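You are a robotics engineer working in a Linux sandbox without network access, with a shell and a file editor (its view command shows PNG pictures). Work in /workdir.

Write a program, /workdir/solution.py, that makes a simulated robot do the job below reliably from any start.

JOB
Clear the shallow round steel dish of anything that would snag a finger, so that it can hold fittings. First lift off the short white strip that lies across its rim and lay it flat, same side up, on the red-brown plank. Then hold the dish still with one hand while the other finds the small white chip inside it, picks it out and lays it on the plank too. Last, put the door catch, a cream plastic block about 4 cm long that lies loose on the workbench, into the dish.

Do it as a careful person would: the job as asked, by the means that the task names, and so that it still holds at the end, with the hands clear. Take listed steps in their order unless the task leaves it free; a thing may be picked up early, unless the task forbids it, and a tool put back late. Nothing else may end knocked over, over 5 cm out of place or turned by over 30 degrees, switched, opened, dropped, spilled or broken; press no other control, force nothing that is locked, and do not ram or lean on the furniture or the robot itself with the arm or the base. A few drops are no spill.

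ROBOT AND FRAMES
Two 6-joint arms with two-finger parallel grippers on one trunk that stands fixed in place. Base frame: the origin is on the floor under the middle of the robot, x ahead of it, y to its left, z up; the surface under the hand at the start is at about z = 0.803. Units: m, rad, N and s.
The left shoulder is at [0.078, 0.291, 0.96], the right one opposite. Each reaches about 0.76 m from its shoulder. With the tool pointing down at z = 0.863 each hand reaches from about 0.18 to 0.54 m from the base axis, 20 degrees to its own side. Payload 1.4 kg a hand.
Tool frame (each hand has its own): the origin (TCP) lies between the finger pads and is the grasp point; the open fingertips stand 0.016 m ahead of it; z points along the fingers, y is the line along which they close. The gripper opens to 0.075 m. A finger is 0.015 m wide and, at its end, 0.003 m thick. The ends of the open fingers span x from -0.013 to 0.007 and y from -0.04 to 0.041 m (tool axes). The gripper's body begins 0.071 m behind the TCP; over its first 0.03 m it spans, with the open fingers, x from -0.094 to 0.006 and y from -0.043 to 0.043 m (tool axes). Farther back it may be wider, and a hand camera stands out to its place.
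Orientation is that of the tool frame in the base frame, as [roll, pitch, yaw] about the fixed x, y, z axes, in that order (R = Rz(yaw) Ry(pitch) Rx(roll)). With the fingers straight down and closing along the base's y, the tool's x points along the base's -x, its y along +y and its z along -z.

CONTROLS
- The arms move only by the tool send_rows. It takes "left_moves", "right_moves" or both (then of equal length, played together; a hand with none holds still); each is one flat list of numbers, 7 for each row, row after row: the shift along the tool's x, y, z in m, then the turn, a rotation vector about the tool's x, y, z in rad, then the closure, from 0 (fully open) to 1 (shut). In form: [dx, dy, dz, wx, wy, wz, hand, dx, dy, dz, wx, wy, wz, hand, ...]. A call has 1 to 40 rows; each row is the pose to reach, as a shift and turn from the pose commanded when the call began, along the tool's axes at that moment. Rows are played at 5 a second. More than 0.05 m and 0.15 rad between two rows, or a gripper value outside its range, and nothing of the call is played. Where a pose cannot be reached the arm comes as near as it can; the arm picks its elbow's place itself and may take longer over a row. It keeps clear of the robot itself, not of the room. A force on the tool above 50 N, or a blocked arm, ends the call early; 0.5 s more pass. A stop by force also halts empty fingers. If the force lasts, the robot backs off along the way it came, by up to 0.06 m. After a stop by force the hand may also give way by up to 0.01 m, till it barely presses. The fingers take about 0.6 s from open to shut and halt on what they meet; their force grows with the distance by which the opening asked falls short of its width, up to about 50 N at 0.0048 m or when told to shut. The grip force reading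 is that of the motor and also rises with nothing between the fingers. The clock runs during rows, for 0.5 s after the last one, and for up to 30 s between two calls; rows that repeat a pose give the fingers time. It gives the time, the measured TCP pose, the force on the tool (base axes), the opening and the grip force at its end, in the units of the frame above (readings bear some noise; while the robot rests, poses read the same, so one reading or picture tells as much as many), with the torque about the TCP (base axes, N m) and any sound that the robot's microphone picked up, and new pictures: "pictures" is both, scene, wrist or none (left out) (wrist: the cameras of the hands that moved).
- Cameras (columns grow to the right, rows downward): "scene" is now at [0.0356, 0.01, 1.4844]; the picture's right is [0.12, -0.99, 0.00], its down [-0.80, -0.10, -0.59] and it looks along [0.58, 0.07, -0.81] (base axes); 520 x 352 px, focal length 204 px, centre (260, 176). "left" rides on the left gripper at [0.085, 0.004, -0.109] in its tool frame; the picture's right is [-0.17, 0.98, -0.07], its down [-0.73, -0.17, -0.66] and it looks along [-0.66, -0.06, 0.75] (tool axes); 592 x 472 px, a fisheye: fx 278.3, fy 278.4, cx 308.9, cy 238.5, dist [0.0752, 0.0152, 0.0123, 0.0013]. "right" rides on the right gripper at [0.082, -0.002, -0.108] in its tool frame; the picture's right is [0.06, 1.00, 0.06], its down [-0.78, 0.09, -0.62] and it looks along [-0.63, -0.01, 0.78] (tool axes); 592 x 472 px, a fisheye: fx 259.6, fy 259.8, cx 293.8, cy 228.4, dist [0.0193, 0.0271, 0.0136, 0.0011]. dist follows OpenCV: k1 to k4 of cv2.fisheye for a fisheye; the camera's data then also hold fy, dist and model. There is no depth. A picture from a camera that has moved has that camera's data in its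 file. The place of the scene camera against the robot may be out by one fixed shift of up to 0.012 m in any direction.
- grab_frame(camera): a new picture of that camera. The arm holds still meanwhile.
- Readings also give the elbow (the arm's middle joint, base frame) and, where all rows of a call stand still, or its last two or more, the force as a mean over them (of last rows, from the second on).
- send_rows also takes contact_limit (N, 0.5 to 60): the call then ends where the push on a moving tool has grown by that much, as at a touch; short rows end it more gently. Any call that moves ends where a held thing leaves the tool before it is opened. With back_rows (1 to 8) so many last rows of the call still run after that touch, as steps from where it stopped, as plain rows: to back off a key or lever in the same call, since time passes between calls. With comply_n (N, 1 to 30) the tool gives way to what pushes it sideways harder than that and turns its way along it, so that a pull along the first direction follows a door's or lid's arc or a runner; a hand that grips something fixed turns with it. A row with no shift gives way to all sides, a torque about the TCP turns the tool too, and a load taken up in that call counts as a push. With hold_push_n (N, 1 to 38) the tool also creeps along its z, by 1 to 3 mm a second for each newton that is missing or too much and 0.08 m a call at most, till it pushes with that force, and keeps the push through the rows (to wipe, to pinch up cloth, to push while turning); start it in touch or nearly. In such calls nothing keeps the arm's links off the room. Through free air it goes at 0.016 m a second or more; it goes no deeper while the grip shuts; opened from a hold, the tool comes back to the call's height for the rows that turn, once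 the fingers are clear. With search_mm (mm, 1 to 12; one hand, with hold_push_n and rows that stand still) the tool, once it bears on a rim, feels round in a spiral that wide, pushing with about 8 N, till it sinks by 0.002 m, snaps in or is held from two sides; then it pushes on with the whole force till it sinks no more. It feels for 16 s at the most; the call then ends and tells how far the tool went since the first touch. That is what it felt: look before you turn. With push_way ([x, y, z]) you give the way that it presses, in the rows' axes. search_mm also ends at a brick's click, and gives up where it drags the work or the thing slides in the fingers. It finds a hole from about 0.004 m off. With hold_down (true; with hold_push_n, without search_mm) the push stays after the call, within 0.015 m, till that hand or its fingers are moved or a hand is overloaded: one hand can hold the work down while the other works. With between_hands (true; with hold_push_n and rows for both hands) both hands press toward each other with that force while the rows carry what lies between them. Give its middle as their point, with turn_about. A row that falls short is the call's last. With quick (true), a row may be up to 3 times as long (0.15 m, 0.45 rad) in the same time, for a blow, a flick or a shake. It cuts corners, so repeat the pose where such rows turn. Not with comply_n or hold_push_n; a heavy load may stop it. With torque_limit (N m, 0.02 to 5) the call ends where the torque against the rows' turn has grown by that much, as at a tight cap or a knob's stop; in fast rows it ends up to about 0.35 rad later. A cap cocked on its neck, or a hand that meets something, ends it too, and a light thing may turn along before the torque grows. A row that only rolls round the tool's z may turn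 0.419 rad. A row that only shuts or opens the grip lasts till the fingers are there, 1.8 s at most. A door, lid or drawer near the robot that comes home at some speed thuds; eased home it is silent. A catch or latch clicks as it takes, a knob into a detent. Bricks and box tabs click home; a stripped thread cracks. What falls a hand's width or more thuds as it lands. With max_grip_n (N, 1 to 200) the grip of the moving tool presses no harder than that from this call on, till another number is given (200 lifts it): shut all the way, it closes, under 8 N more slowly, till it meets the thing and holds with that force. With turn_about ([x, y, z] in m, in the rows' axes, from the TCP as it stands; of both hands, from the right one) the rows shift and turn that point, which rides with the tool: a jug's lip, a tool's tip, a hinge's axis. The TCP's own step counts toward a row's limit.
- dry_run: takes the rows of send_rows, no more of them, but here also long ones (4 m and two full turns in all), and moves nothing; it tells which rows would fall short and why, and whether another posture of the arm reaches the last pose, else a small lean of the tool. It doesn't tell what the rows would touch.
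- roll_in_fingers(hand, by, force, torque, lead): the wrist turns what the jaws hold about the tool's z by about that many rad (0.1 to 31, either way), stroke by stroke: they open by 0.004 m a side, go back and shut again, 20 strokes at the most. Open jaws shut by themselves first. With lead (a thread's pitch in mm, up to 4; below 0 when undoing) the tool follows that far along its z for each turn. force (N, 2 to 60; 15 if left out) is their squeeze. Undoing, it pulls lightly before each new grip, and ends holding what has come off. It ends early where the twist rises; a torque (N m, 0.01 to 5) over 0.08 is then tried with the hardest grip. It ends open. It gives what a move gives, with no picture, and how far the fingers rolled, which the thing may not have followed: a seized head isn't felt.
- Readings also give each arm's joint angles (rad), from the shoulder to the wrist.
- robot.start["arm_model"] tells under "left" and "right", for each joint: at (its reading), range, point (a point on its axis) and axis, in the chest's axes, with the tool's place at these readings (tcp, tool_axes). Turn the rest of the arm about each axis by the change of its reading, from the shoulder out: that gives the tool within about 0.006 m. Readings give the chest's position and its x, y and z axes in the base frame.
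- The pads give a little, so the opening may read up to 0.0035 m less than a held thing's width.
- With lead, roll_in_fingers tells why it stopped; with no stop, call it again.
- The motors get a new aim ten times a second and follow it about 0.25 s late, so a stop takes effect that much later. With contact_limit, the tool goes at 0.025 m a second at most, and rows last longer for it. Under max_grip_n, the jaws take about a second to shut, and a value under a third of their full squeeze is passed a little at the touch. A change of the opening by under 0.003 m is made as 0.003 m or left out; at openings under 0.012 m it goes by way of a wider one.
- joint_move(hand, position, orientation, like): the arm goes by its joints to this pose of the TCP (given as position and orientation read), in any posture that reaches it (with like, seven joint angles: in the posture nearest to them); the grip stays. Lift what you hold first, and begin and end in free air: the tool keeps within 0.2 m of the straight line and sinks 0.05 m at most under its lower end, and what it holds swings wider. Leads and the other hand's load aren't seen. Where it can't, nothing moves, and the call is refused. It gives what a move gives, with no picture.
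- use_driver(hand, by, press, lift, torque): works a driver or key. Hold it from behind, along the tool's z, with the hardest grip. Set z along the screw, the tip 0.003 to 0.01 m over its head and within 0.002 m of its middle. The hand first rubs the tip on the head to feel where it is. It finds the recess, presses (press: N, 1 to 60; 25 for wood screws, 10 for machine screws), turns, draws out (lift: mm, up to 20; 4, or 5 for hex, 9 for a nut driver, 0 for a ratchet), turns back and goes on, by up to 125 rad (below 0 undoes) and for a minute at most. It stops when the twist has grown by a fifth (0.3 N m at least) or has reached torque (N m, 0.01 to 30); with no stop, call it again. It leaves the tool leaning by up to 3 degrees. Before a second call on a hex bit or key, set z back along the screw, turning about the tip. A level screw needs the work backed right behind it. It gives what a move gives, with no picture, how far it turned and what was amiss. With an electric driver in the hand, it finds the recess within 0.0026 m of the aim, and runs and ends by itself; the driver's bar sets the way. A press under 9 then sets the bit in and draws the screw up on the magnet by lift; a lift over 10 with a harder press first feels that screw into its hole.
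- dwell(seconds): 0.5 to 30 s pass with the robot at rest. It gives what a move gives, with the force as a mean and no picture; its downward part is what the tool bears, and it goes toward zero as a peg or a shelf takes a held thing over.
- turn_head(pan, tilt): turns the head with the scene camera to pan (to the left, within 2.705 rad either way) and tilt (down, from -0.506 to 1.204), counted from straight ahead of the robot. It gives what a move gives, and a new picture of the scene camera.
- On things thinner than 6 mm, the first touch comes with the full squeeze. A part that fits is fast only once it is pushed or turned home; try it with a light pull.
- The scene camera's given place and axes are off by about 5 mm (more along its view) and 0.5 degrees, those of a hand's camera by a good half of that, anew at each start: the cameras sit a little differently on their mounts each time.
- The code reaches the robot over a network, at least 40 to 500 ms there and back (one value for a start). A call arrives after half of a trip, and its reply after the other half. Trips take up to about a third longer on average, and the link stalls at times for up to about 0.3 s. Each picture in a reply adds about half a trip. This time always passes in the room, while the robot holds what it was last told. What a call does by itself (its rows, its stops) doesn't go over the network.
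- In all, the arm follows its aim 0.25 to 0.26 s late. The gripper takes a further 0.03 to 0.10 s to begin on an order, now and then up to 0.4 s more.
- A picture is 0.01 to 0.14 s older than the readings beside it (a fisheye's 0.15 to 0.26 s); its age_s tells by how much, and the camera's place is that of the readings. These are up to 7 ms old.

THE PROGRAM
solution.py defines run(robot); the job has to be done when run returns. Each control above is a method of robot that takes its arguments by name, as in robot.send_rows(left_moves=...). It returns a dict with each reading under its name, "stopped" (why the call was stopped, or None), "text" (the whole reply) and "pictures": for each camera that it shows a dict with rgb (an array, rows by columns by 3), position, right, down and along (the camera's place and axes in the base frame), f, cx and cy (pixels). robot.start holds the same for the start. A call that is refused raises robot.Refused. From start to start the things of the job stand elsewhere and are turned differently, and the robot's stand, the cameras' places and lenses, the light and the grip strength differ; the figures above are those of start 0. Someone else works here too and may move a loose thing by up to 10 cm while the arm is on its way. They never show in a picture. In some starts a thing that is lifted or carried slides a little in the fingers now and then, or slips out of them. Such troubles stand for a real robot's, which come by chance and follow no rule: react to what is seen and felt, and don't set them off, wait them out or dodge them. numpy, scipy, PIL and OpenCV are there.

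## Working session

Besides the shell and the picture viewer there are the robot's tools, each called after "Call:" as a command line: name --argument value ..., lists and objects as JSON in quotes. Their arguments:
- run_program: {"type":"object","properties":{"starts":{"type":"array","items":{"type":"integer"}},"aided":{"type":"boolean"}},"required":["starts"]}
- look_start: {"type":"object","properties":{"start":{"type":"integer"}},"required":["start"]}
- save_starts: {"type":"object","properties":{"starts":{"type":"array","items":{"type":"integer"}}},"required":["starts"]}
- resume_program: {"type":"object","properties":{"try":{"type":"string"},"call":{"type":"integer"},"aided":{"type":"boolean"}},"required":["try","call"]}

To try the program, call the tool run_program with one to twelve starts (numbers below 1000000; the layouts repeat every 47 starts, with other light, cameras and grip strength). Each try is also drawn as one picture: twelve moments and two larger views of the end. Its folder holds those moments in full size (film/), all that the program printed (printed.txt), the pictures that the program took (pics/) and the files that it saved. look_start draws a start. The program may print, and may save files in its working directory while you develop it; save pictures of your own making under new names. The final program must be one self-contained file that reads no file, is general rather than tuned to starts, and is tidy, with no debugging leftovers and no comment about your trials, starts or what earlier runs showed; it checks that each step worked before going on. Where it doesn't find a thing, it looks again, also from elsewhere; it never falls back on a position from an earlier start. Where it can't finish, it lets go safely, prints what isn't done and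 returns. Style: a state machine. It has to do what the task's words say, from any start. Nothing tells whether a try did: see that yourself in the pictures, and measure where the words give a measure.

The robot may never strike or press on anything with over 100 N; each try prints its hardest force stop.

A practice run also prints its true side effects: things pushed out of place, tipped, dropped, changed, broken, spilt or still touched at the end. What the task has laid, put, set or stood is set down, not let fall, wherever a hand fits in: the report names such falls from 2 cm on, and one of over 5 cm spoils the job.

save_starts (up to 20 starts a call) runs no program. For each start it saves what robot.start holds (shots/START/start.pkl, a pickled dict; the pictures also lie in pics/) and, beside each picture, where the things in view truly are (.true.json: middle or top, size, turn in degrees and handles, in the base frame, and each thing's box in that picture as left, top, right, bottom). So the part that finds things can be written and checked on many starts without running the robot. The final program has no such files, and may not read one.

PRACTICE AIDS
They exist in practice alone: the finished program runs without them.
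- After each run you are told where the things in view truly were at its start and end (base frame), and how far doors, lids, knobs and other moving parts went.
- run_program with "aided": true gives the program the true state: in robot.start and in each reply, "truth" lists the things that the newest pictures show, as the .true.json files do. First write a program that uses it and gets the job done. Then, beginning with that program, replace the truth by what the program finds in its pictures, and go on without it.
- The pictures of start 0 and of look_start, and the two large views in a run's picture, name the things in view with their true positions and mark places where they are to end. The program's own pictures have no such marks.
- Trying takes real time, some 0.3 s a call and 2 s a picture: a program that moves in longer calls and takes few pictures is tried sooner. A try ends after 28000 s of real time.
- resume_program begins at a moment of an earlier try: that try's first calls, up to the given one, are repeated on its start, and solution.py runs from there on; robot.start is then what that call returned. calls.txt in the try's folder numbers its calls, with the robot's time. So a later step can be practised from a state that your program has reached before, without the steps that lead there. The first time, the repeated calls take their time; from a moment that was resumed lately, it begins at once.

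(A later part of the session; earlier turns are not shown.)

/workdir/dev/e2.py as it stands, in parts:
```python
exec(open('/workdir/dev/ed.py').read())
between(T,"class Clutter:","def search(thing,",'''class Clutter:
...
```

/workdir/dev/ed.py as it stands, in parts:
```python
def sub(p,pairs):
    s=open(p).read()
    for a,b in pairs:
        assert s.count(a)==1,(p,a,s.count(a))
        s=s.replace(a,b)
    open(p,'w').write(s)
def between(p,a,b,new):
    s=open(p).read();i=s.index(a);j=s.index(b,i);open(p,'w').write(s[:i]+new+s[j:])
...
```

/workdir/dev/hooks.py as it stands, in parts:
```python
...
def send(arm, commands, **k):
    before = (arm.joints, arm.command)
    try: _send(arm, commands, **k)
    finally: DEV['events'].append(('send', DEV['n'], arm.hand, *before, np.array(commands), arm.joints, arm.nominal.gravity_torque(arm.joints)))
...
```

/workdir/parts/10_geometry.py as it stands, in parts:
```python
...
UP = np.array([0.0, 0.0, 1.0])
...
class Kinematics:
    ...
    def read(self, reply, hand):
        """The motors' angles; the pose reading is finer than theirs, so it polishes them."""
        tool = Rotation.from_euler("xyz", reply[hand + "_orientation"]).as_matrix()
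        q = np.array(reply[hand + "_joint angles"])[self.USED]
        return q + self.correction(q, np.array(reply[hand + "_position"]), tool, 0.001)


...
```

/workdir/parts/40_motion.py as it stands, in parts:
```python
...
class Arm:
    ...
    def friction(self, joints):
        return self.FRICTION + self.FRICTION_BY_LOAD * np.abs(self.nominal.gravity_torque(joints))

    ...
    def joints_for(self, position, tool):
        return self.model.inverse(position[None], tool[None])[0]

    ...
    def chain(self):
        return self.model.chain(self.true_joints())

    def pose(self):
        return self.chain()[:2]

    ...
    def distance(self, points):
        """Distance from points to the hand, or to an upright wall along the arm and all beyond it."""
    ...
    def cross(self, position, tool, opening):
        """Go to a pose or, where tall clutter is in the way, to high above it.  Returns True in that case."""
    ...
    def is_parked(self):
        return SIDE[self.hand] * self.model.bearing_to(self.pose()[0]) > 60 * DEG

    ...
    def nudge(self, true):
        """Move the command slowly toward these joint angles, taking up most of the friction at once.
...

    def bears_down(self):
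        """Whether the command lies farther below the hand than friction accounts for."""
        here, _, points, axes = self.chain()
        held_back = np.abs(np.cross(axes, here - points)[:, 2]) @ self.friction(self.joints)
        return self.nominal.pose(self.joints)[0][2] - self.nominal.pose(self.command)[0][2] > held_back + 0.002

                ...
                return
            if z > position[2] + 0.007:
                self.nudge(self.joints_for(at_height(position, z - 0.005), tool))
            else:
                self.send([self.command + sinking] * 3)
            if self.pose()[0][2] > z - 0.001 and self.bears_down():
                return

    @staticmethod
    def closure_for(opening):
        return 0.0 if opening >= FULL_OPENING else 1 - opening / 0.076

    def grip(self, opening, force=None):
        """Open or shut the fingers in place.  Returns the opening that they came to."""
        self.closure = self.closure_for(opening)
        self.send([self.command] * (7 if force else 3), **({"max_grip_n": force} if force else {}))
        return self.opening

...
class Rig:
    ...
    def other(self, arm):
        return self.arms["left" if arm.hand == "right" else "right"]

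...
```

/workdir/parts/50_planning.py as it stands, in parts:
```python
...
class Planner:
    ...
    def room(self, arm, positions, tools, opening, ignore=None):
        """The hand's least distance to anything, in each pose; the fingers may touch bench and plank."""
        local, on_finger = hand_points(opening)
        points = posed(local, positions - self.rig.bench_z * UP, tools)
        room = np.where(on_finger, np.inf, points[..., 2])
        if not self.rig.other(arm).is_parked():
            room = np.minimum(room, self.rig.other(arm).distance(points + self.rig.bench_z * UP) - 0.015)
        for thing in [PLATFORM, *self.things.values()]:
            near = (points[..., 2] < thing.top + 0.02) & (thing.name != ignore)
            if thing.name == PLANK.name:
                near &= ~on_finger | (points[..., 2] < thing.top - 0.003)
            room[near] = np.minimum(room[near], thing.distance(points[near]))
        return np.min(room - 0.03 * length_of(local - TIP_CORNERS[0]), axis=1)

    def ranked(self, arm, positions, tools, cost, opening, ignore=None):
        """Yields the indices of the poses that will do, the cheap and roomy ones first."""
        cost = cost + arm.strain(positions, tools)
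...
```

```bash
cd /workdir && cat parts/10_geometry.py
```

```text
"""Clear the steel dish (strip, then chip, onto the plank) and put the door catch into it.

The arms' readings are some degrees off, so the program first calibrates them against the
stains of the bench top and goes on doing so with every picture.  Things are found by fitting
their outlines to the pictures, and grasps are chosen among the poses that the arm reaches with
the hand clear of all else.  A state machine (Job) runs the steps and checks each of them.
"""
import copy
import itertools
from collections import Counter, namedtuple

import cv2
import numpy as np
from scipy import ndimage, sparse
from scipy.spatial.transform import Rotation

HANDS = ("left", "right")
SIDE = {"left": 1.0, "right": -1.0}
UP = np.array([0.0, 0.0, 1.0])
DEG = np.pi / 180
FULL_OPENING = 0.075


# ---------------------------------------------------------------- geometry

def turn(vector):
    return cv2.Rodrigues(np.asarray(vector, float))[0]


def turn_vector(matrix):
    return Rotation.from_matrix(matrix).as_rotvec()


def nearest_rotation(matrix):
    u, _, vt = np.linalg.svd(np.asarray(matrix, float))
    return u @ vt


def length_of(vectors):
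    return np.sqrt(np.einsum("...i,...i", vectors, vectors))


def unit(vectors):
    return vectors / (length_of(vectors)[..., None] + 1e-12)


def heading(yaw):
    return np.stack([np.cos(yaw), np.sin(yaw), np.zeros_like(yaw)], -1)


def angle_about(axis, start, end):
    level = np.sum(start * end, -1) - (start @ axis) * (end @ axis)
    return np.arctan2(np.cross(start, end) @ axis, level)


def combinations(*ranges):
    """Every combination of the given values, as one array for each."""
    return [values.ravel() for values in np.meshgrid(*ranges, indexing="ij")]


def degrees(first, last, step):
    return np.arange(first, last + step / 2, step) * DEG


def wrap(angle, period=2 * np.pi):
    return (angle + period / 2) % period - period / 2


def at_height(xy, z):
    xy = np.asarray(xy, float)[..., :2]
    return np.concatenate([xy, np.full(xy.shape[:-1] + (1,), z)], -1)


def flat_distance(a, b):
    return float(np.hypot(a[0] - b[0], a[1] - b[1]))


def tool_axes(yaw, tilt=0.0, lean=0.0):
    """Fingers down, their tips swung ahead by tilt and to the left by lean, all turned by yaw."""
    angles = np.stack(np.broadcast_arrays(yaw, lean, -np.asarray(tilt)), -1)
    return Rotation.from_euler("ZXY", angles).as_matrix() * [-1, 1, -1]


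def tool_angles(axes):
    yaw, lean, back = Rotation.from_matrix(axes * [-1, 1, -1]).as_euler("ZXY")
    return np.array([yaw, -back, lean])


class Kinematics:
    """One arm as a chain of six joints."""

    USED = [0, 1, 3, 4, 5, 6]
    LINK_MASS = np.array([0.0, 1.2, 0.85, 0.46, 0.35, 0.7])

    def __init__(self, start, hand):
        model = start["arm_model"][hand]
        chest, axes = np.array(start["chest position"]), np.array(start["chest axes"])
        self.zero = np.array(model["at"])[self.USED]
        self.low, self.high = np.array(model["range"])[self.USED].T
        self.points = np.array(model["point"])[self.USED] @ axes + chest
        self.axes = unit(np.array(model["axis"])[self.USED] @ axes)
        self.tcp = np.array(model["tcp"]) @ axes + chest
        self.tool = nearest_rotation((np.array(model["tool_axes"]) @ axes).T)
        straight_elbow = self.zero[2] - angle_about(self.axes[1], *np.diff(self.points[1:4], axis=0))
        self.low[2] = max(self.low[2], straight_elbow + 0.1)

    def moved(self, shift, turning):
        """The same arm with its base shifted and turned."""
        arm, base, rot = copy.copy(self), self.points[0], turn(turning)
        arm.points, arm.tcp = [(point - base) @ rot.T + base + shift for point in (self.points, self.tcp)]
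        arm.axes, arm.tool = self.axes @ rot.T, rot @ self.tool
        return arm

    def chain(self, q):
        """Tool position and axes, and a point on and the direction of each joint's axis."""
        rot, shift = np.eye(3), np.zeros(3)
        points, axes = np.empty((6, 3)), np.empty((6, 3))
        for i in range(6):
            points[i], axes[i] = rot @ self.points[i] + shift, rot @ self.axes[i]
            rot = rot @ turn(self.axes[i] * (q[i] - self.zero[i]))
            shift = points[i] - rot @ self.points[i]
        return rot @ self.tcp + shift, rot @ self.tool, points, axes

    def pose(self, q):
        return self.chain(q)[:2]

    def gravity_torque(self, q):
        tcp, tool, points, axes = self.chain(q)
        middles = np.vstack([(points[:-1] + points[1:]) / 2, tcp + tool @ [-0.04, 0, -0.09]])
        lever = middles[None] - points[:, None]
        moment = lever[..., 0] * axes[:, 1:2] - lever[..., 1] * axes[:, 0:1]
        return 9.81 * np.triu(moment) @ self.LINK_MASS

    def bearing_to(self, point):
        return np.arctan2(point[1] - self.points[0, 1], point[0] - self.points[0, 0])

    def inverse(self, positions, tools):
        """Joint angles for many poses at once; one that is too far is drawn in at its own height."""
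        base, shoulder, elbow, hinge, on_swivel, on_roll = self.points
        vertical, across, _, _, swivel, roll = self.axes
        wrist = on_roll + roll * ((on_swivel - on_roll) @ roll)
        turned = Rotation.from_matrix(tools @ self.tool.T)
        wrists = positions + turned.apply(wrist - self.tcp) - base
        swing = angle_about(vertical, wrist - base, wrists)
        back = Rotation.from_rotvec(-np.outer(swing, vertical))
        turned = back * turned
        rolls = turned.apply(roll)
        pitch = angle_about(across, roll, rolls)
        swivel_now = angle_about(swivel, across, roll)
        swivelled = np.sign(swivel_now) * np.arccos(np.clip(rolls @ across, -1, 1)) - swivel_now
        rolled = angle_about(roll, turned.inv().apply(across), across)
        span = (back.apply(wrists) + base - shoulder
                + Rotation.from_rotvec(np.outer(pitch, across)).apply(hinge - wrist))
        upper, fore = elbow - shoulder, hinge - elbow
        cosine = (np.sum(span ** 2, -1) - upper @ upper - fore @ fore) / 2
        cosine /= np.linalg.norm(upper) * np.linalg.norm(fore)
        bent = np.arccos(np.clip(cosine, -1, 1)) - angle_about(across, upper, fore)
        bent = np.maximum(bent, self.low[2] + 0.16 - self.zero[2])
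        reach = upper + Rotation.from_rotvec(np.outer(bent, across)).apply(fore)
        level = np.sqrt(np.maximum(length_of(reach) ** 2 - span[:, 2] ** 2, 0))
        raised = angle_about(across, reach, unit(at_height(span, 0)) * level[:, None] + span * UP)
        return wrap(self.zero + np.stack([swing, raised, bent, pitch - raised - bent, swivelled, rolled], -1))

    def correction(self, q, position, tool, damping):
        """The small change of the joints that brings the tool toward a pose close by."""
        tcp, axes_now, points, axes = self.chain(q)
        error = np.append(position - tcp, 0.2 * turn_vector(tool @ axes_now.T))
        jacobian = np.vstack([np.cross(axes, tcp - points).T, 0.2 * axes.T])
        return np.linalg.solve(jacobian.T @ jacobian + damping * np.eye(6), jacobian.T @ error)

    def read(self, reply, hand):
        """The motors' angles; the pose reading is finer than theirs, so it polishes them."""
        tool = Rotation.from_euler("xyz", reply[hand + "_orientation"]).as_matrix()
        q = np.array(reply[hand + "_joint angles"])[self.USED]
        return q + self.correction(q, np.array(reply[hand + "_position"]), tool, 0.001)


# Sections of a finger in the tool frame: z, back x, front x, thickness.
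FINGER = np.array([(0.016, -0.005, 0.002, 0.003), (0.010, -0.012, 0.004, 0.004),
                   (0.000, -0.019, 0.006, 0.0055), (-0.010, -0.025, 0.006, 0.0075),
                   (-0.020, -0.033, 0.006, 0.0105), (-0.040, -0.055, 0.006, 0.019),
                   (-0.055, -0.092, 0.006, 0.024), (-0.075, -0.094, 0.006, 0.024)])
TIP_CORNERS = np.array([(0.0065, 0, 0.0172), (-0.004, 0, 0.0172)])
# Boxes in the tool frame: the fingers' ends and roots, the body, the wrist, the camera on its bar.
HAND_BOXES = np.array([[(-0.035, -0.02, -0.02), (0.007, 0.02, 0.017)],
                       [(-0.094, -0.03, -0.07), (0.007, 0.03, -0.02)],
                       [(-0.094, -0.045, -0.1), (0.006, 0.045, -0.068)],
                       [(-0.08, -0.035, -0.27), (-0.01, 0.035, -0.09)],
                       [(0.0, -0.02, -0.15), (0.115, 0.02, -0.1)]])
BOX_CORNERS = np.array([list(itertools.product(*box.T)) for box in HAND_BOXES])


def hand_parts(opening):
    """Corner points (tool frame) of the convex parts of a hand: fingers, body, wrist, camera."""
    fingers = [[(x, side * (opening / 2 + y), z) for z, back, front, thick in FINGER
                for x in (back, front) for y in (0, thick)] for side in (-1, 1)]
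    return [*np.array(fingers), *BOX_CORNERS[2:]]


def hand_points(opening):
    """Points on a hand in the tool frame, for one opening or many, and which belong to the fingers."""
    heights = 0.017 - 0.09 * np.linspace(0, 1, 16) ** 1.5
    sections = zip(heights, *(np.interp(-heights, -FINGER[:, 0], FINGER[:, k]) for k in (1, 3)))
    finger = np.array([(x, y, z) for z, back, thick in sections
                       for x, y in ((back, thick), (0.0065, thick), (0.0065, 0))])
    boxes = [np.stack(combinations(*np.linspace(low, high, 3).T), -1) for low, high in HAND_BOXES[2:4]]
    camera = np.stack(combinations((-0.016, 0.016), (-0.016, 0, 0.016), (-0.032, -0.016, 0)), -1)
    camera = camera @ turn([0, -41 * DEG, 0]).T + (0.084, 0, -0.109)
    points = np.vstack([finger, finger * [1, -1, 1], *boxes, camera])
    spread = np.zeros_like(points)
    spread[:2 * len(finger), 1] = np.repeat([0.5, -0.5], len(finger))
    return points + np.multiply.outer(opening, spread), spread[:, 1] != 0


def posed(points, positions, tools):
    """Points of the tool frame in each of many poses."""
    return positions[:, None] + points @ tools.transpose(0, 2, 1)


def tip_drop(tools):
    """How far the fingertips reach below the tool's origin."""
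    return -np.min(tools[..., 2, :] @ TIP_CORNERS.T, -1)


def hand_drop(tools, opening):
    """How far any part of the hand reaches below the tool's origin."""
    return -np.min(tools[..., 2, :] @ hand_points(opening)[0].T, -1)


class View:
    """A picture with its lens and the camera's pose, which the calibration keeps up to date."""

    def __init__(self, name, picture):
        self.name = name
        self.rgb = np.ascontiguousarray(picture["rgb"])
        self.given_position = np.array(picture["position"], float)
        self.given_axes = nearest_rotation(
            np.transpose([picture["right"], picture["down"], picture["along"]]))
        self.position, self.axes = self.given_position, self.given_axes
        self.focal = np.array([picture["f"], picture.get("fy", picture["f"])])
        self.centre = np.array([picture["cx"], picture["cy"]])
        self.fisheye = np.array(picture["dist"]) if picture.get("model") == "fisheye" else None
        self.logs = np.log(cv2.GaussianBlur(self.rgb.astype(np.float32), (0, 0), 0.6) + 10)
        self.free = self.field()
        self.joints = self.loads = self.play = self.opening = self.tool_pose = None

    def field(self):
        """1 where the picture shows something: all but its border and a fisheye's black corners."""
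        dark = (cv2.blur(self.rgb.max(2), (3, 3)) < 8).astype(np.uint8)
        labels = cv2.connectedComponents(dark)[1]
        corners = np.isin(labels, labels[[0, 0, -1, -1], [0, -1, 0, -1]]) & (dark > 0)
        return cv2.erode((~corners).astype(np.uint8), np.ones((7, 7), np.uint8), borderValue=0)

    def hide(self, corners, margin):
        """Mark the picture of a convex body as showing nothing of the bench."""
        corners = ((corners[:, None] + corners[None]) / 2).reshape(-1, 3)
        corners = corners[unit(corners - self.position) @ self.axes[:, 2] > 0.05]
        if len(corners) > 2:
            hull = cv2.convexHull(np.round(self.project(corners)).astype(np.int32))
            cv2.fillConvexPoly(self.free, hull, 0)
            cv2.polylines(self.free, [hull], True, 0, 2 * margin)

    def bend(self, angle):
        return angle * np.polyval(np.append(self.fisheye[::-1], 1.0), angle * angle)

    def project(self, points):
        local = (np.asarray(points) - self.position) @ self.axes
        if self.fisheye is None:
            return local[..., :2] / np.maximum(local[..., 2:], 1e-3) * self.focal + self.centre
        off_axis = np.hypot(local[..., 0], local[..., 1]) + 1e-12
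        gain = self.bend(np.arctan2(off_axis, local[..., 2])) / off_axis
        return local[..., :2] * gain[..., None] * self.focal + self.centre

    def bearing(self, pixels):
        """Unit rays in the camera's own axes."""
        flat = (np.asarray(pixels, float) - self.centre) / self.focal
        radius = np.linalg.norm(flat, axis=-1, keepdims=True) + 1e-12
        if self.fisheye is None:
            angle = np.arctan(radius)
        else:
            table = np.linspace(0, 1.7, 600)
            angle = np.interp(radius, self.bend(table), table)
        return np.concatenate([flat * np.sin(angle) / radius, np.cos(angle)], -1)

    def sees(self, points):
        return sample(self.free, self.project(points), cv2.INTER_NEAREST) > 0


def sample(image, pixels, method=cv2.INTER_LINEAR):
    """The image's values at pixels given in an array of any shape."""
    shape = pixels.shape[:-1]
    flat = np.clip(pixels, -9, 9000).astype(np.float32).reshape(-1, 2)
    padded = np.resize(flat, (len(flat) // 256 + 1, 256, 2))
    values = cv2.remap(image, padded, None, method, borderMode=cv2.BORDER_REPLICATE)
    return values.reshape((-1,) + image.shape[2:])[:len(flat)].reshape(shape + image.shape[2:])


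def blur(image, sigma):
    return cv2.GaussianBlur(image, (0, 0), sigma)


def has_usual_tint(logs, among, sigma):
    """Where an image has the tint of most of the given part of it, as the bare bench does."""
    tint = blur(-np.diff(logs, axis=-1), sigma)
    return np.all(np.abs(tint - np.median(tint[among], 0)) < (0.13, 0.25), -1)


class Grid:
    """A level raster on which pictures are drawn as from straight above: rows along x, columns along y."""

    def __init__(self, low, high, step):
        self.low, self.step = np.array(low[:2], float), step
        self.xy = np.stack(np.meshgrid(np.arange(low[0], high[0], step),
                                       np.arange(low[1], high[1], step), indexing="ij"), -1)

    def draw(self, view, z):
        """The logarithms of red, green and blue, and where they are valid."""
        pixels = view.project(at_height(self.xy, z))
        return sample(view.logs, pixels), sample(view.free, pixels, cv2.INTER_NEAREST) > 0

    def place(self, cells):
        return self.low + np.asarray(cells) * self.step

    def cell(self, xy):
        return (np.asarray(xy)[..., :2] - self.low) / self.step
```

```bash
cd /workdir && cat parts/60_finding.py; cat dev/t46.py; cat dev/t42.py; cat dev/ed.py; cat dev/build.sh; cat dev/cover.py
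```

```text
# ----------------------------------------------------------------- finding

BENCH_LOW, BENCH_HIGH = np.array([0.18, -0.55]), np.array([0.76, 0.45])
# Calibration poses of the left hand, mirrored for the right: x, y, height, then yaw, tilt, lean in degrees.
CALIBRATION_POSES = [(0.42, 0.28, 0.18, 0, 8, 0), (0.44, 0.22, 0.12, 35, 5, -12),
                     (0.45, 0.12, 0.13, -90, 0, 0), (0.50, 0.08, 0.15, -100, 10, 30),
                     (0.52, 0.00, 0.15, -35, 38, 0), (0.46, 0.05, 0.17, -30, 15, 0)]
GOOD_MERIT, FAIR_MERIT = 0.55, 0.28
STRAY = 0.14


class Finder:
    """Keeps track of where the things lie."""

    def __init__(self, rig, planner):
        self.rig, self.planner, self.things = rig, planner, planner.things
        self.recent, self.confirmed = [], set()

    def calibrate(self, arm):
        side = SIDE[arm.hand]
        for x, y, height, yaw, tilt, lean in CALIBRATION_POSES:
            arm.travel(np.array([x, side * y, self.rig.bench_z + height]),
                       tool_axes(side * yaw * DEG, tilt * DEG, side * lean * DEG))
            self.rig.picture(arm.hand)
        self.rig.calibration.see_fingers(arm.hand)

    def without_others(self, view, thing):
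        """The view with the other white things blanked out."""
        view = copy.copy(view)
        view.free = view.free.copy()
        for name in self.confirmed - {thing.name, DISH.name, PLANK.name}:
            view.hide(self.things[name].body() + self.rig.bench_z * UP, 1)
        return view

    def spot(self, thing, view, low, high, count, least_merit):
        """The places between two corners where the view shows the thing, best first."""
        views, clutter, rated = [self.without_others(view, thing)], self.rig.clutter, []
        for merit, found in candidates(thing, views, self.rig.bench_z, low, high, count):
            for _ in range(2):
                rested = self.things.rested(found)
                if abs(rested.foot - found.foot) > 0.001 or abs(rested.slope - found.slope) > 0.01:
                    ray = at_height(found.xy, self.rig.bench_z + found.top) - view.position
                    rested.xy = found.xy + ray[:2] / ray[2] * (rested.foot - found.foot)
                    merit, found = rate(rested, views, self.rig.bench_z)
            if clutter and clutter.covers(at_height(found.xy, found.top)):
                merit -= 0.4
            rated.append((merit, found))
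        return [found for merit, found in sorted(rated, key=lambda entry: -entry[0]) if merit > least_merit]

    def spot_around(self, thing, view, xy, reach, least_merit=GOOD_MERIT):
        return self.spot(thing, view, xy - reach, xy + reach, 3, least_merit)

    def spot_anywhere(self, thing, view, least_merit):
        return self.spot(thing, view, BENCH_LOW, BENCH_HIGH, 6, least_merit)

    def look_at(self, arm, thing, earlier=()):
        pose = self.planner.view(arm, thing, earlier)
        if pose is None:
            return None
        arm.travel(*pose)
        self.recent.append(self.rig.picture(arm.hand))
        return self.recent[-1]

    def shows_well(self, view, thing):
        middle = at_height(thing.xy, self.rig.bench_z + thing.top)
        ray = middle - view.position
        return length_of(ray) < 0.3 and unit(ray)[2] < -0.8 and view.sees(middle)

    def examine(self, arm, thing, patience):
        """The thing as measured from two sides with the hand's camera; None if too many looks miss it."""
        ready = [view for view in self.recent[-2:] if view.name == arm.hand and self.shows_well(view, thing)]
        tried, good, misses = [], [], 0
        while len(good) < 2:
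            fresh = not ready
            view = self.look_at(arm, thing, tried) if fresh else ready.pop()
            if view is None:
                return None
            tried.append(view)
            places = self.spot_around(thing, view, thing.xy, 0.01 if good else 0.04)
            if places:
                thing = places[0]
                good.append(self.without_others(view, thing))
            elif fresh:
                misses += 1
                if misses > patience + len(good):
                    return None
        return fit(thing, good, self.rig.bench_z)

    def guesses(self, arm, kind):
        """Yields places to examine: where the thing was, what shows around there, then all the bench."""
        last = self.things.get(kind.name)
        if last:
            yield self.things.rested(last)
            if self.recent:
                yield from self.spot_around(kind, self.recent[-1], last.xy, STRAY, FAIR_MERIT)
        arm.park()
        yield from self.spot_anywhere(kind, self.rig.picture("scene"), FAIR_MERIT)
        for y, x in itertools.product(SIDE[arm.hand] * np.array([0.3, 0.15, 0.0, -0.1]), (0.4, 0.55)):
            view = self.look_at(arm, PLANK.at((x, y)))
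            if view:
                yield from self.spot_around(kind, view, np.array([x, y]), STRAY)

    def find(self, arm, kind):
        for guess in self.guesses(arm, kind):
            found = self.examine(arm, guess, patience=2 if guess.inside else 1)
            if found:
                self.things[kind.name] = self.things.rested(found)
                self.confirmed.add(kind.name)
                return self.things[kind.name]
        raise Trouble(f"the {kind.name} was not found")

    def has_moved(self, arm, support):
        """Whether a new picture shows the dish or the plank in another place, which is then noted.

        The plank's ends lie outside what a hand's camera sees well, so the scene camera watches it.
        """
        view, last = self.rig.picture("scene" if support is PLANK else arm.hand), self.things[support.name]
        places = [] if self.still_there(support, view) else self.spot_around(last, view, last.xy, STRAY)
        if places:
            self.things[support.name] = places[0]
        return bool(places)

    def still_there(self, kind, view):
        """False if the view shows the thing's known place without it."""
        thing, views = self.things[kind.name], [self.without_others(view, kind)]
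        quality, seen = agreement(thing, views, self.rig.bench_z)
        if seen < 0.3 or quality > FAIR_MERIT:
            return True
        fitted = fit(thing, views, self.rig.bench_z)
        return agreement(fitted, views, self.rig.bench_z)[0] > FAIR_MERIT and flat_distance(fitted.xy, thing.xy) < 0.006


# touch-down sequences: per call height over plan / slide / wrist lead invariant / command below
exec(open('/workdir/dev/lib.py').read())
import re
sel=sys.argv[1]
for f in sorted(g for a in sys.argv[2:] for g in glob.glob('/workdir/runs/%s*/dev.txt'%a)):
    name=f[14:].split('/')[0];D=pickle.load(open(f[:-3]+'pkl','rb'));s=int(name.split('start')[1])%47
    c=Calibration(pickle.load(open(f'/workdir/shots/{s}/start.pkl','rb')));c.values=D['values'];E={e[1]:e for e in D['events'] if e[0]=='send'};last=0;st=''
    for l in open(f):
        w=l.split()
        if w and w[0]=='==': st=w[1]+w[2]
        if len(w)<2 or w[0][0]!='#': continue
        n=int(w[0][1:])
        if w[1]=='touch' and re.match(sel,st):
            xy=np.array(l[l.index('[')+1:l.index(']')].split(),float)/1000;h0=float(w[w.index('h')+1]);o=[]
            for k in range(last,n+2):
                if k not in E: continue
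                _,_,h,q0,c0,cmds,q,tq=E[k];K=c.nominal[h];p,R=c.model(h).pose(q+c.joint_error(h,np.r_[0,1,tq[[1,3,4]],np.tanh(tq[4]/.05)]));L=(cmds[-1]-q)*1000
                Rc=K.pose(cmds[-1])[1];Rn=K.pose(q)[1];ahead=unit(at_height(R[:,2],0));give=turn_vector(Rn@Rc.T)@np.cross(ahead,UP)*1000
                o.append('%.1f/%.1f/%d/%d'%((p[2]-tip_drop(R)-c.bench_z)*1000-h0,(p[:2]-xy)@ahead[:2]*1000,L[3]+L[2]/2,(K.pose(q)[0]-K.pose(cmds[-1])[0])[2]*1000))
            print(name[:3],name[9:],' '.join(o[:-1]),'|',o[-1])
        last=n
# what limits the chip grasp
__name__='x';exec(open('/workdir/dev/cover.py').read())
np.set_printoptions(precision=0)
def best(rig,P,things,L,R,th):
    got={}
    def ranked(arm,positions,tools,cost,opening,ignore=None):
        ok=np.flatnonzero(np.isfinite(cost+arm.strain(positions,tools)))
        if not len(ok): got['s']='unreachable';return []
        room=P.room(arm,positions[ok],tools[ok],opening[ok],ignore);k=ok[room.argmax()]
        local,f=hand_points(opening[k]);pts=local@tools[k].T+positions[k]-rig.bench_z*UP;sl=.03*length_of(local-TIP_CORNERS[0])
        parts=dict(bench=np.where(f,9,pts[:,2])-sl,hand=L.distance(pts+rig.bench_z*UP)-.015-sl,dish=things['dish'].distance(pts)-sl)
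        got['s']='room %.1f ang %s open %.0f '%(room.max()*1000,tool_angles(tools[k])/DEG,opening[k]*1000)+' '.join('%s %.1f@%s'%(n,v.min()*1000,local[v.argmin()]*1000) for n,v in parts.items() if v.min()<.006)
        return []
    old=P.ranked;P.ranked=ranked;list(P.grasps(R,th));P.ranked=old
    return got['s']
for s in map(int,sys.argv[1:]):
    rig,P,things,L,R=setup(s);d=things['dish'];pl=things['plank'];things['strip']=things['strip'].at(pl.xy,pl.yaw,pl.top)
    put(L,*P.hold(L));print(s,d.xy*1000)
    for r,a,yaw in [(.024,270,0),(.028,260,-5),(.032,270,0),(.024,270,25),(.024,270,45),(0,0,0),(0,0,45)]+[(.03,a,y) for a in (0,90,180,225) for y in (0,40)]:
        th=CHIP.at(d.xy+r*heading(a*DEG)[:2],yaw*DEG,.004,d);things['chip']=th
        print('  ',r,a,yaw,best(rig,P,things,L,R,th))
def sub(p,pairs):
    s=open(p).read()
    for a,b in pairs:
        assert s.count(a)==1,(p,a,s.count(a))
        s=s.replace(a,b)
    open(p,'w').write(s)
def between(p,a,b,new):
    s=open(p).read();i=s.index(a);j=s.index(b,i);open(p,'w').write(s[:i]+new+s[j:])
G,C,T,M,P,F,J=['/workdir/parts/'+n+'.py' for n in '10_geometry 20_calibration 30_things 40_motion 50_planning 60_finding 70_job'.split()]
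#!/bin/sh
# build.sh [final] : writes solution.py (with the development hooks unless "final")
cd /workdir
if [ "$1" = final ]; then cat parts/*.py > solution.py; else cat parts/*.py dev/hooks.py $@ > solution.py; fi
python -c "import ast;ast.parse(open('solution.py').read())" && wc -l solution.py
# coverage of the planner: cover.py catch|chip|strip start...
exec(open('/workdir/dev/lib.py').read())
class Fake:
    def __init__(s,st): s.start=st
def put(arm,p,R): q=arm.model.inverse(np.array(p)[None],R[None])[0];arm.joints=arm.motors_for(q,arm.ways)
def setup(s):
    st=pickle.load(open(f'/workdir/shots/{s}/start.pkl','rb'));T=truth_of(s)
    z,things=things_from_truth(T);things=Bench(things);d=things['dish']
    if 'chip' not in things: things['chip']=CHIP.at(d.xy-0.024*heading(d.yaw)[:2],d.yaw,.004,d)
    rig=Rig(Fake(st));rig.calibration.values[0]=z;P=Planner(rig,things);L,R=rig.arms['left'],rig.arms['right']
    put(L,(.17,.5,1.),tool_axes(55*DEG));put(R,(.17,-.5,1.),tool_axes(-55*DEG))
    return rig,P,things,L,R
if __name__=='__main__':
  what=sys.argv[1];rng=np.random.default_rng(1)
  for s in map(int,sys.argv[2:]):
    rig,P,things,L,R=setup(s);d=things['dish'];pl=things['plank'];t0=time.time();bad=[];N=0
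    strip0=things['strip'];things['strip']=strip0.at(pl.xy,pl.yaw,pl.top)
    if what=='catch':
        things['chip']=CHIP.at(pl.xy+.12*heading(pl.yaw)[:2],0,pl.top);c0=things['door catch']
        for a in degrees(0,315,45):
          for yaw in rng.uniform(0,np.pi,2):
            th=c0.at(c0.xy+.1*heading(a)[:2],yaw)
            if d.margin(th.body()).max()>-.005: continue
            things[th.name]=th;N+=1;g=P.grasp(L,th);v=P.view(L,th)
            if not g or not v: bad.append((np.round(th.xy*1000).astype(int).tolist(),int(yaw/DEG),'g' if g else 'any' if next(P.grasps(L,th),None) else 'none','v' if v else 'NOVIEW'))
    if what=='chip':
        put(L,*P.hold(L))
        for r in (.015,.032):
          for a in degrees(0,315,45):
            yaw=rng.uniform(0,np.pi/2);th=CHIP.at(d.xy+r*heading(a)[:2],yaw,.004,d)
            things[th.name]=th;N+=1;g=P.grasp(R,th);v=P.view(R,th)
            if not g or not v: bad.append((r,int(a/DEG),int(yaw/DEG),'g' if g else 'any' if next(P.grasps(R,th),None) else 'none','v' if v else 'NOVIEW'))
    print(s,d.xy,'%d/%d bad %.0fs'%(len(bad),N,time.time()-t0),bad,flush=True)
```

```bash
cd /workdir && timeout 200 python dev/t46.py takechip 016 017
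```

```text
016 22 13.2/-0.4/0/-9 2.1/-0.7/8/1 2.0/-0.7/2/4 2.3/-0.1/0/7 2.0/0.6/-2/10 1.5/1.5/-2/12 1.0/2.9/1/14 | 1.5/5.8/14/15
016 22 13.0/-0.5/4/6 10.5/-0.3/-10/10 8.4/1.6/-6/13 5.5/5.0/22/14 5.4/5.1/16/17 | 2.4/7.4/40/14
016 22 11.4/-0.3/0/5 9.6/0.0/-3/8 6.9/3.0/16/10 6.6/3.3/14/12 5.9/4.2/16/15 | 2.6/3.2/14/11
016 22 11.4/-1.8/-5/9 8.7/0.3/-2/11 7.6/1.3/2/14 | 2.3/0.9/11/9
016 22 14.8/-0.5/-3/-10 12.3/0.1/-1/-8 8.3/-0.8/2/9 6.3/0.9/0/10 5.4/1.8/2/13 4.8/2.6/2/15 | 0.8/4.5/23/11
016 54 15.5/-0.8/0/0 8.8/-1.3/-2/5 2.0/-1.0/0/5 -0.3/-1.3/-2/6 -0.6/-1.0/-3/8 -0.8/0.0/0/11 -0.9/0.3/-5/14 | -1.1/2.9/6/13
016 61 11.9/-0.6/0/10 2.2/-0.5/2/4 2.7/0.7/3/7 0.6/1.5/7/8 0.5/1.5/2/11 0.3/1.6/-2/14 | 0.8/4.7/16/14
016 67 13.9/0.6/-1/-6 8.3/0.7/0/7 1.0/-0.8/-2/4 0.6/-0.1/0/7 0.8/2.7/12/10 0.8/6.4/34/13 0.4/6.2/28/16 | 0.5/6.2/26/16
016 69 15.1/0.5/4/6 5.5/-1.7/0/1 5.5/-1.7/-5/4 5.2/-0.7/-2/6 4.3/-0.4/-4/9 4.3/0.7/-2/11 3.9/1.6/-1/14 | 3.8/1.7/0/14
016 7 12.7/-1.9/-9/10 8.9/0.6/-12/-5 6.6/2.3/1/-4 4.6/2.1/0/-3 4.7/2.7/-1/0 4.0/3.0/-3/2 4.6/3.9/-2/5 3.1/3.8/-5/7 3.5/5.3/0/10 -1.3/4.4/-3/8 -1.5/4.9/-6/11 -1.6/5.9/-3/14 -1.4/6.8/-2/17 | -1.5/10.1/23/17
017 108 13.2/0.9/0/4 11.4/1.0/-1/10 -0.4/-1.4/3/3 -0.5/-1.0/1/5 -0.7/-0.9/0/7 -0.7/-0.8/-3/9 -0.9/-0.3/-4/10 -1.1/-0.2/-7/12 -1.5/1.1/-1/14 | -1.5/4.2/18/14
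017 114 13.2/0.1/0/-7 8.5/-0.8/-6/-8 5.9/-0.1/-10/-7 5.5/0.9/-8/-5 4.0/0.6/-9/-4 2.5/0.9/-10/-4 0.8/1.2/-8/-4 0.9/1.5/-10/-2 0.7/2.0/-6/0 0.5/2.1/-6/1 0.5/2.8/-4/3 0.4/3.0/-4/5 0.3/3.1/-7/7 0.3/4.3/-4/9 0.2/4.5/-5/11 -0.3/4.9/-4/12 -0.4/5.6/-1/14 | -0.1/8.3/17/14
017 116 14.4/-0.6/3/-3 11.8/1.5/2/5 7.4/-0.1/1/6 4.6/1.4/3/6 4.5/1.7/1/8 4.6/1.9/0/10 4.2/2.7/0/12 3.9/4.3/7/13 3.4/6.6/21/15 | 3.8/6.6/16/15
017 116 3.8/6.6/16/15 3.6/6.7/13/17 | 3.5/6.7/13/17
017 163 11.6/-0.6/2/-1 5.4/-0.5/3/6 5.0/0.5/5/7 4.4/1.6/10/9 4.4/1.5/6/11 4.5/1.5/2/13 4.4/1.7/0/15 | 4.6/4.4/15/15
017 163 4.6/4.4/15/15 4.4/4.4/12/16 | 4.5/4.7/13/17
017 22 11.9/0.7/0/-6 2.0/-1.4/3/2 2.0/-1.2/1/4 2.7/-0.6/-1/7 1.5/-0.1/1/8 1.0/1.9/12/9 0.9/1.9/8/11 1.0/2.2/6/13 -0.2/4.2/19/14 -0.9/6.5/33/15 | -0.9/5.9/27/15
017 22 11.8/-0.3/-5/9 9.3/0.6/1/-2 6.7/3.2/24/10 6.6/3.2/20/12 6.4/3.6/21/13 5.9/4.1/24/15 | 0.1/2.0/18/9
017 22 0.1/2.0/18/9 0.0/1.9/14/11 -0.2/2.1/11/13 -0.7/2.7/12/14 | -0.6/3.5/14/14
017 28 12.0/0.4/1/4 5.8/0.3/-7/6 5.0/0.7/-7/7 2.9/0.8/-7/7 0.9/0.4/-7/7 0.4/0.4/-9/9 0.1/0.5/-12/10 -0.1/0.9/-16/12 | 0.1/2.0/-9/12
017 29 13.1/2.0/0/7 5.1/-0.6/0/5 3.3/-0.5/0/5 1.8/-0.2/0/6 0.6/-0.3/0/7 0.4/-0.2/-3/8 0.3/-0.2/-7/10 | 0.5/-0.4/-1/11
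017 69 11.3/-1.5/0/9 6.5/-0.5/-5/8 4.9/-0.2/-5/8 2.7/0.1/-4/8 2.9/1.0/-4/10 1.9/1.5/-1/11 2.1/2.6/3/13 1.5/3.2/3/15 | 0.8/8.2/36/14
017 69 12.3/-1.6/-4/10 9.2/0.5/-4/11 7.7/1.8/3/14 7.1/2.3/15/18 | 1.7/0.5/13/12
017 69 1.7/0.5/13/12 1.6/0.5/10/14 | -0.8/0.4/14/12
017 69 13.3/-0.0/0/9 11.8/2.3/16/-1 11.0/2.9/31/13 10.0/2.6/45/17 8.9/2.1/48/18 | 5.9/-1.9/17/16
017 69 5.9/-1.9/17/16 5.7/-1.2/19/17 | 5.7/-1.0/26/17
```

```bash
cd /workdir && cat > /tmp/e.py <<'EOF'
exec(open('/workdir/dev/ed.py').read())
sub(P,[('''        room = np.where(on_finger, np.inf, points[..., 2])
        if not self.rig.other(arm).is_parked():
            room = np.minimum(room, self.rig.other(arm).distance(points + self.rig.bench_z * UP) - 0.015)
''','''        room = np.where(on_finger, np.inf, points[..., 2])
'''),
('''            room[near] = np.minimum(room[near], thing.distance(points[near]))
''','''            room[near] = np.minimum(room[near], thing.distance(points[near]))
        room[room < 0] = -1
        if not self.rig.other(arm).is_parked():
            room = np.minimum(room, self.rig.other(arm).distance(points + self.rig.bench_z * UP) - 0.015)
'''),
('''"""The hand's least distance to anything, in each pose; the fingers may touch bench and plank."""''',
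'''"""The room round the hand beyond the safety margins, in each pose.  Fingers may touch bench and plank."""''')])
between(M,'    def bears_down(self):','    @staticmethod\n    def closure_for','''    def press(self):
        """How much farther the command lies below the hand than friction can account for."""
        here, _, points, axes = self.chain()
        held_back = np.abs(np.cross(axes, here - points)[:, 2]) @ self.friction(self.joints)
        return self.nominal.pose(self.joints)[0][2] - self.nominal.pose(self.command)[0][2] - held_back

    def touch_down(self, position, tool, beyond):
        """Sink step by step onto what lies at a pose, but no farther than so much beyond it."""
        sinking = self.joints_for(position - 0.002 * UP, tool) - self.joints_for(position, tool)
        height, stalls = self.pose()[0][2] - position[2], 0
        for _ in range(20):
            if height < -beyond:
                return
            if height > 0.007:
                self.nudge(self.joints_for(position + (height - 0.005) * UP, tool))
            else:
                self.send([self.command + sinking] * 3)
            height, before = self.pose()[0][2] - position[2], height
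            stalls = stalls + 1 if height > before - 0.001 else 0
            if stalls == 1 and self.press() > 0.002 or stalls > 1 and (self.press() > -0.0015 or height < 0.0015):
                return

''')
EOF
python /tmp/e.py && grep -n "bears_down" -r parts dev/hooks.py; dev/build.sh && timeout 300 python dev/t42.py 22 20 && timeout 250 python dev/cover.py chip 22 20 7 0 25
```

```text
1824 solution.py
22 [636.  20.]
   0.024 270 0 room 1.8 ang [ 5. 42.  0.] open 25 hand 5.4@[ -44.   45. -100.] dish 1.8@[  6. -25. -25.]
   0.028 260 -5 room -1000.5 ang [-0. 42.  0.] open 25 hand 3.9@[ -10.   35. -180.] dish -1.2@[  6. -25. -25.]
   0.032 270 0 room -0.3 ang [20. 51.  0.] open 31 bench 0.7@[ 117.  -16. -123.] dish -0.3@[  6. -16.   9.]
   0.024 270 25 room 1.4 ang [ 5. 42.  0.] open 28 hand 4.3@[ -44.   45. -100.] dish 1.4@[  6. -27. -25.]
   0.024 270 45 room 0.2 ang [35. 39.  0.] open 26 dish 0.2@[  6. -26. -25.]
   0 0 0 room -2.9 ang [20. 51.  0.] open 28 bench 0.7@[ 117.  -16. -123.] hand -2.9@[-44.  45. -68.] dish 2.8@[  6.  33. -40.]
   0 0 45 room 3.3 ang [30. 45.  0.] open 27 hand 3.3@[-94.  45. -68.]
   0.03 0 0 room -4.2 ang [20. 48.  0.] open 28 hand -4.2@[  6.  36. -47.] dish 5.6@[ -5. -17.  17.]
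   0.03 0 40 room 5.1 ang [30. 48.  0.] open 26 dish 5.1@[  6. -16.  17.]
   0.03 90 0 room -1000.6 ang [20. 48.  0.] open 28 hand -18.7@[-44.  45. -84.] dish -1.8@[ 6. 17. 15.]
   0.03 90 40 room -16.2 ang [60. 51.  0.] open 28 bench 0.7@[ 117.  -16. -123.] hand -16.2@[-92.  38. -56.] dish 3.2@[ 6. 17. 17.]
   0.03 180 0 room -13.0 ang [10. 39.  0.] open 26 hand -13.0@[-44.  45. -68.] dish -0.8@[  6.  23. -18.]
   0.03 180 40 room -0.3 ang [50. 48.  0.] open 32 hand -0.3@[-92.  40. -56.] dish -0.2@[  6. -16. -25.]
   0.03 225 0 room -0.2 ang [10. 39.  0.] open 36 hand 4.9@[ -10.   35. -180.] dish -0.2@[  6. -18.   9.]
   0.03 225 40 room 1.7 ang [40. 36.  0.] open 24 hand 1.7@[-94.  45. -68.] dish 1.7@[  6. -25. -25.]
20 [633.  36.]
   0.024 270 0 room 1.9 ang [10. 42.  0.] open 26 dish 1.9@[  6. -29. -32.]
   0.028 260 -5 room -1.0 ang [ 5. 42.  0.] open 26 dish -1.0@[  6. -26. -25.]
   0.032 270 0 room -1000.5 ang [-0. 48.  0.] open 30 hand -7.6@[ -10.   35. -180.] dish -1.7@[  6. -15.  17.]
   0.024 270 25 room 2.1 ang [15. 42.  0.] open 26 dish 2.1@[  6. -29. -32.]
   0.024 270 45 room 1.4 ang [25. 42.  0.] open 28 dish 1.4@[  6. -27. -25.]
   0 0 0 room -1.9 ang [20. 51.  0.] open 28 bench 0.7@[ 117.  -16. -123.] hand -1.9@[-44.  45. -68.] dish 2.7@[  6.  33. -40.]
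   0 0 45 room 6.3 ang [60. 48.  0.] open 27 
   0.03 0 0 room -2.3 ang [20. 51.  0.] open 28 bench 0.7@[ 117.  -16. -123.] hand -2.3@[  6.  36. -47.]
   0.03 0 40 room 7.6 ang [30. 48.  0.] open 26 
   0.03 90 0 room -18.7 ang [20. 48.  0.] open 28 hand -18.7@[-44.  45. -84.] dish -1.0@[  6.  30. -32.]
   0.03 90 40 room -15.6 ang [50. 51.  0.] open 26 bench 0.7@[ 117.  -16. -123.] hand -15.6@[-19.  19.  -0.] dish 4.6@[  6.  32. -40.]
   0.03 180 0 room -8.3 ang [15. 39. -0.] open 27 hand -8.3@[-44.  45. -68.] dish -1.0@[  6.  26. -25.]
   0.03 180 40 room -0.2 ang [55. 48.  0.] open 37 hand 4.1@[-92.  43. -56.] dish -0.2@[-5. 22. 17.]
   0.03 225 0 room -21.0 ang [-15.  48.   0.] open 37 hand -21.0@[ -10.   35. -180.] dish -0.7@[ -5. -22.  17.]
   0.03 225 40 room 1.4 ang [45. 39.  0.] open 25 hand 3.7@[-94.  45. -68.] dish 1.4@[  6. -25. -25.]
22 [0.64 0.02] 8/16 bad 2s [(0.015, 45, 85, 'none', 'v'), (0.015, 90, 12, 'none', 'v'), (0.015, 135, 85, 'none', 'v'), (0.015, 180, 28, 'none', 'v'), (0.032, 45, 2, 'none', 'v'), (0.032, 90, 67, 'none', 'v'), (0.032, 135, 48, 'none', 'v'), (0.032, 315, 40, 'none', 'v')]
20 [0.63 0.04] 6/16 bad 2s [(0.015, 90, 18, 'none', 'v'), (0.015, 135, 23, 'none', 'v'), (0.032, 0, 86, 'none', 'v'), (0.032, 90, 48, 'none', 'v'), (0.032, 135, 24, 'none', 'v'), (0.032, 180, 14, 'none', 'v')]
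7 [0.62 0.06] 3/16 bad 2s [(0.032, 45, 76, 'none', 'v'), (0.032, 90, 53, 'none', 'v'), (0.032, 135, 23, 'none', 'v')]
0 [0.49 0.12] 1/16 bad 3s [(0.032, 135, 42, 'none', 'v')]
25 [0.57 0.04] 3/16 bad 3s [(0.015, 90, 19, 'none', 'v'), (0.032, 45, 38, 'none', 'v'), (0.032, 90, 53, 'none', 'v')]
```

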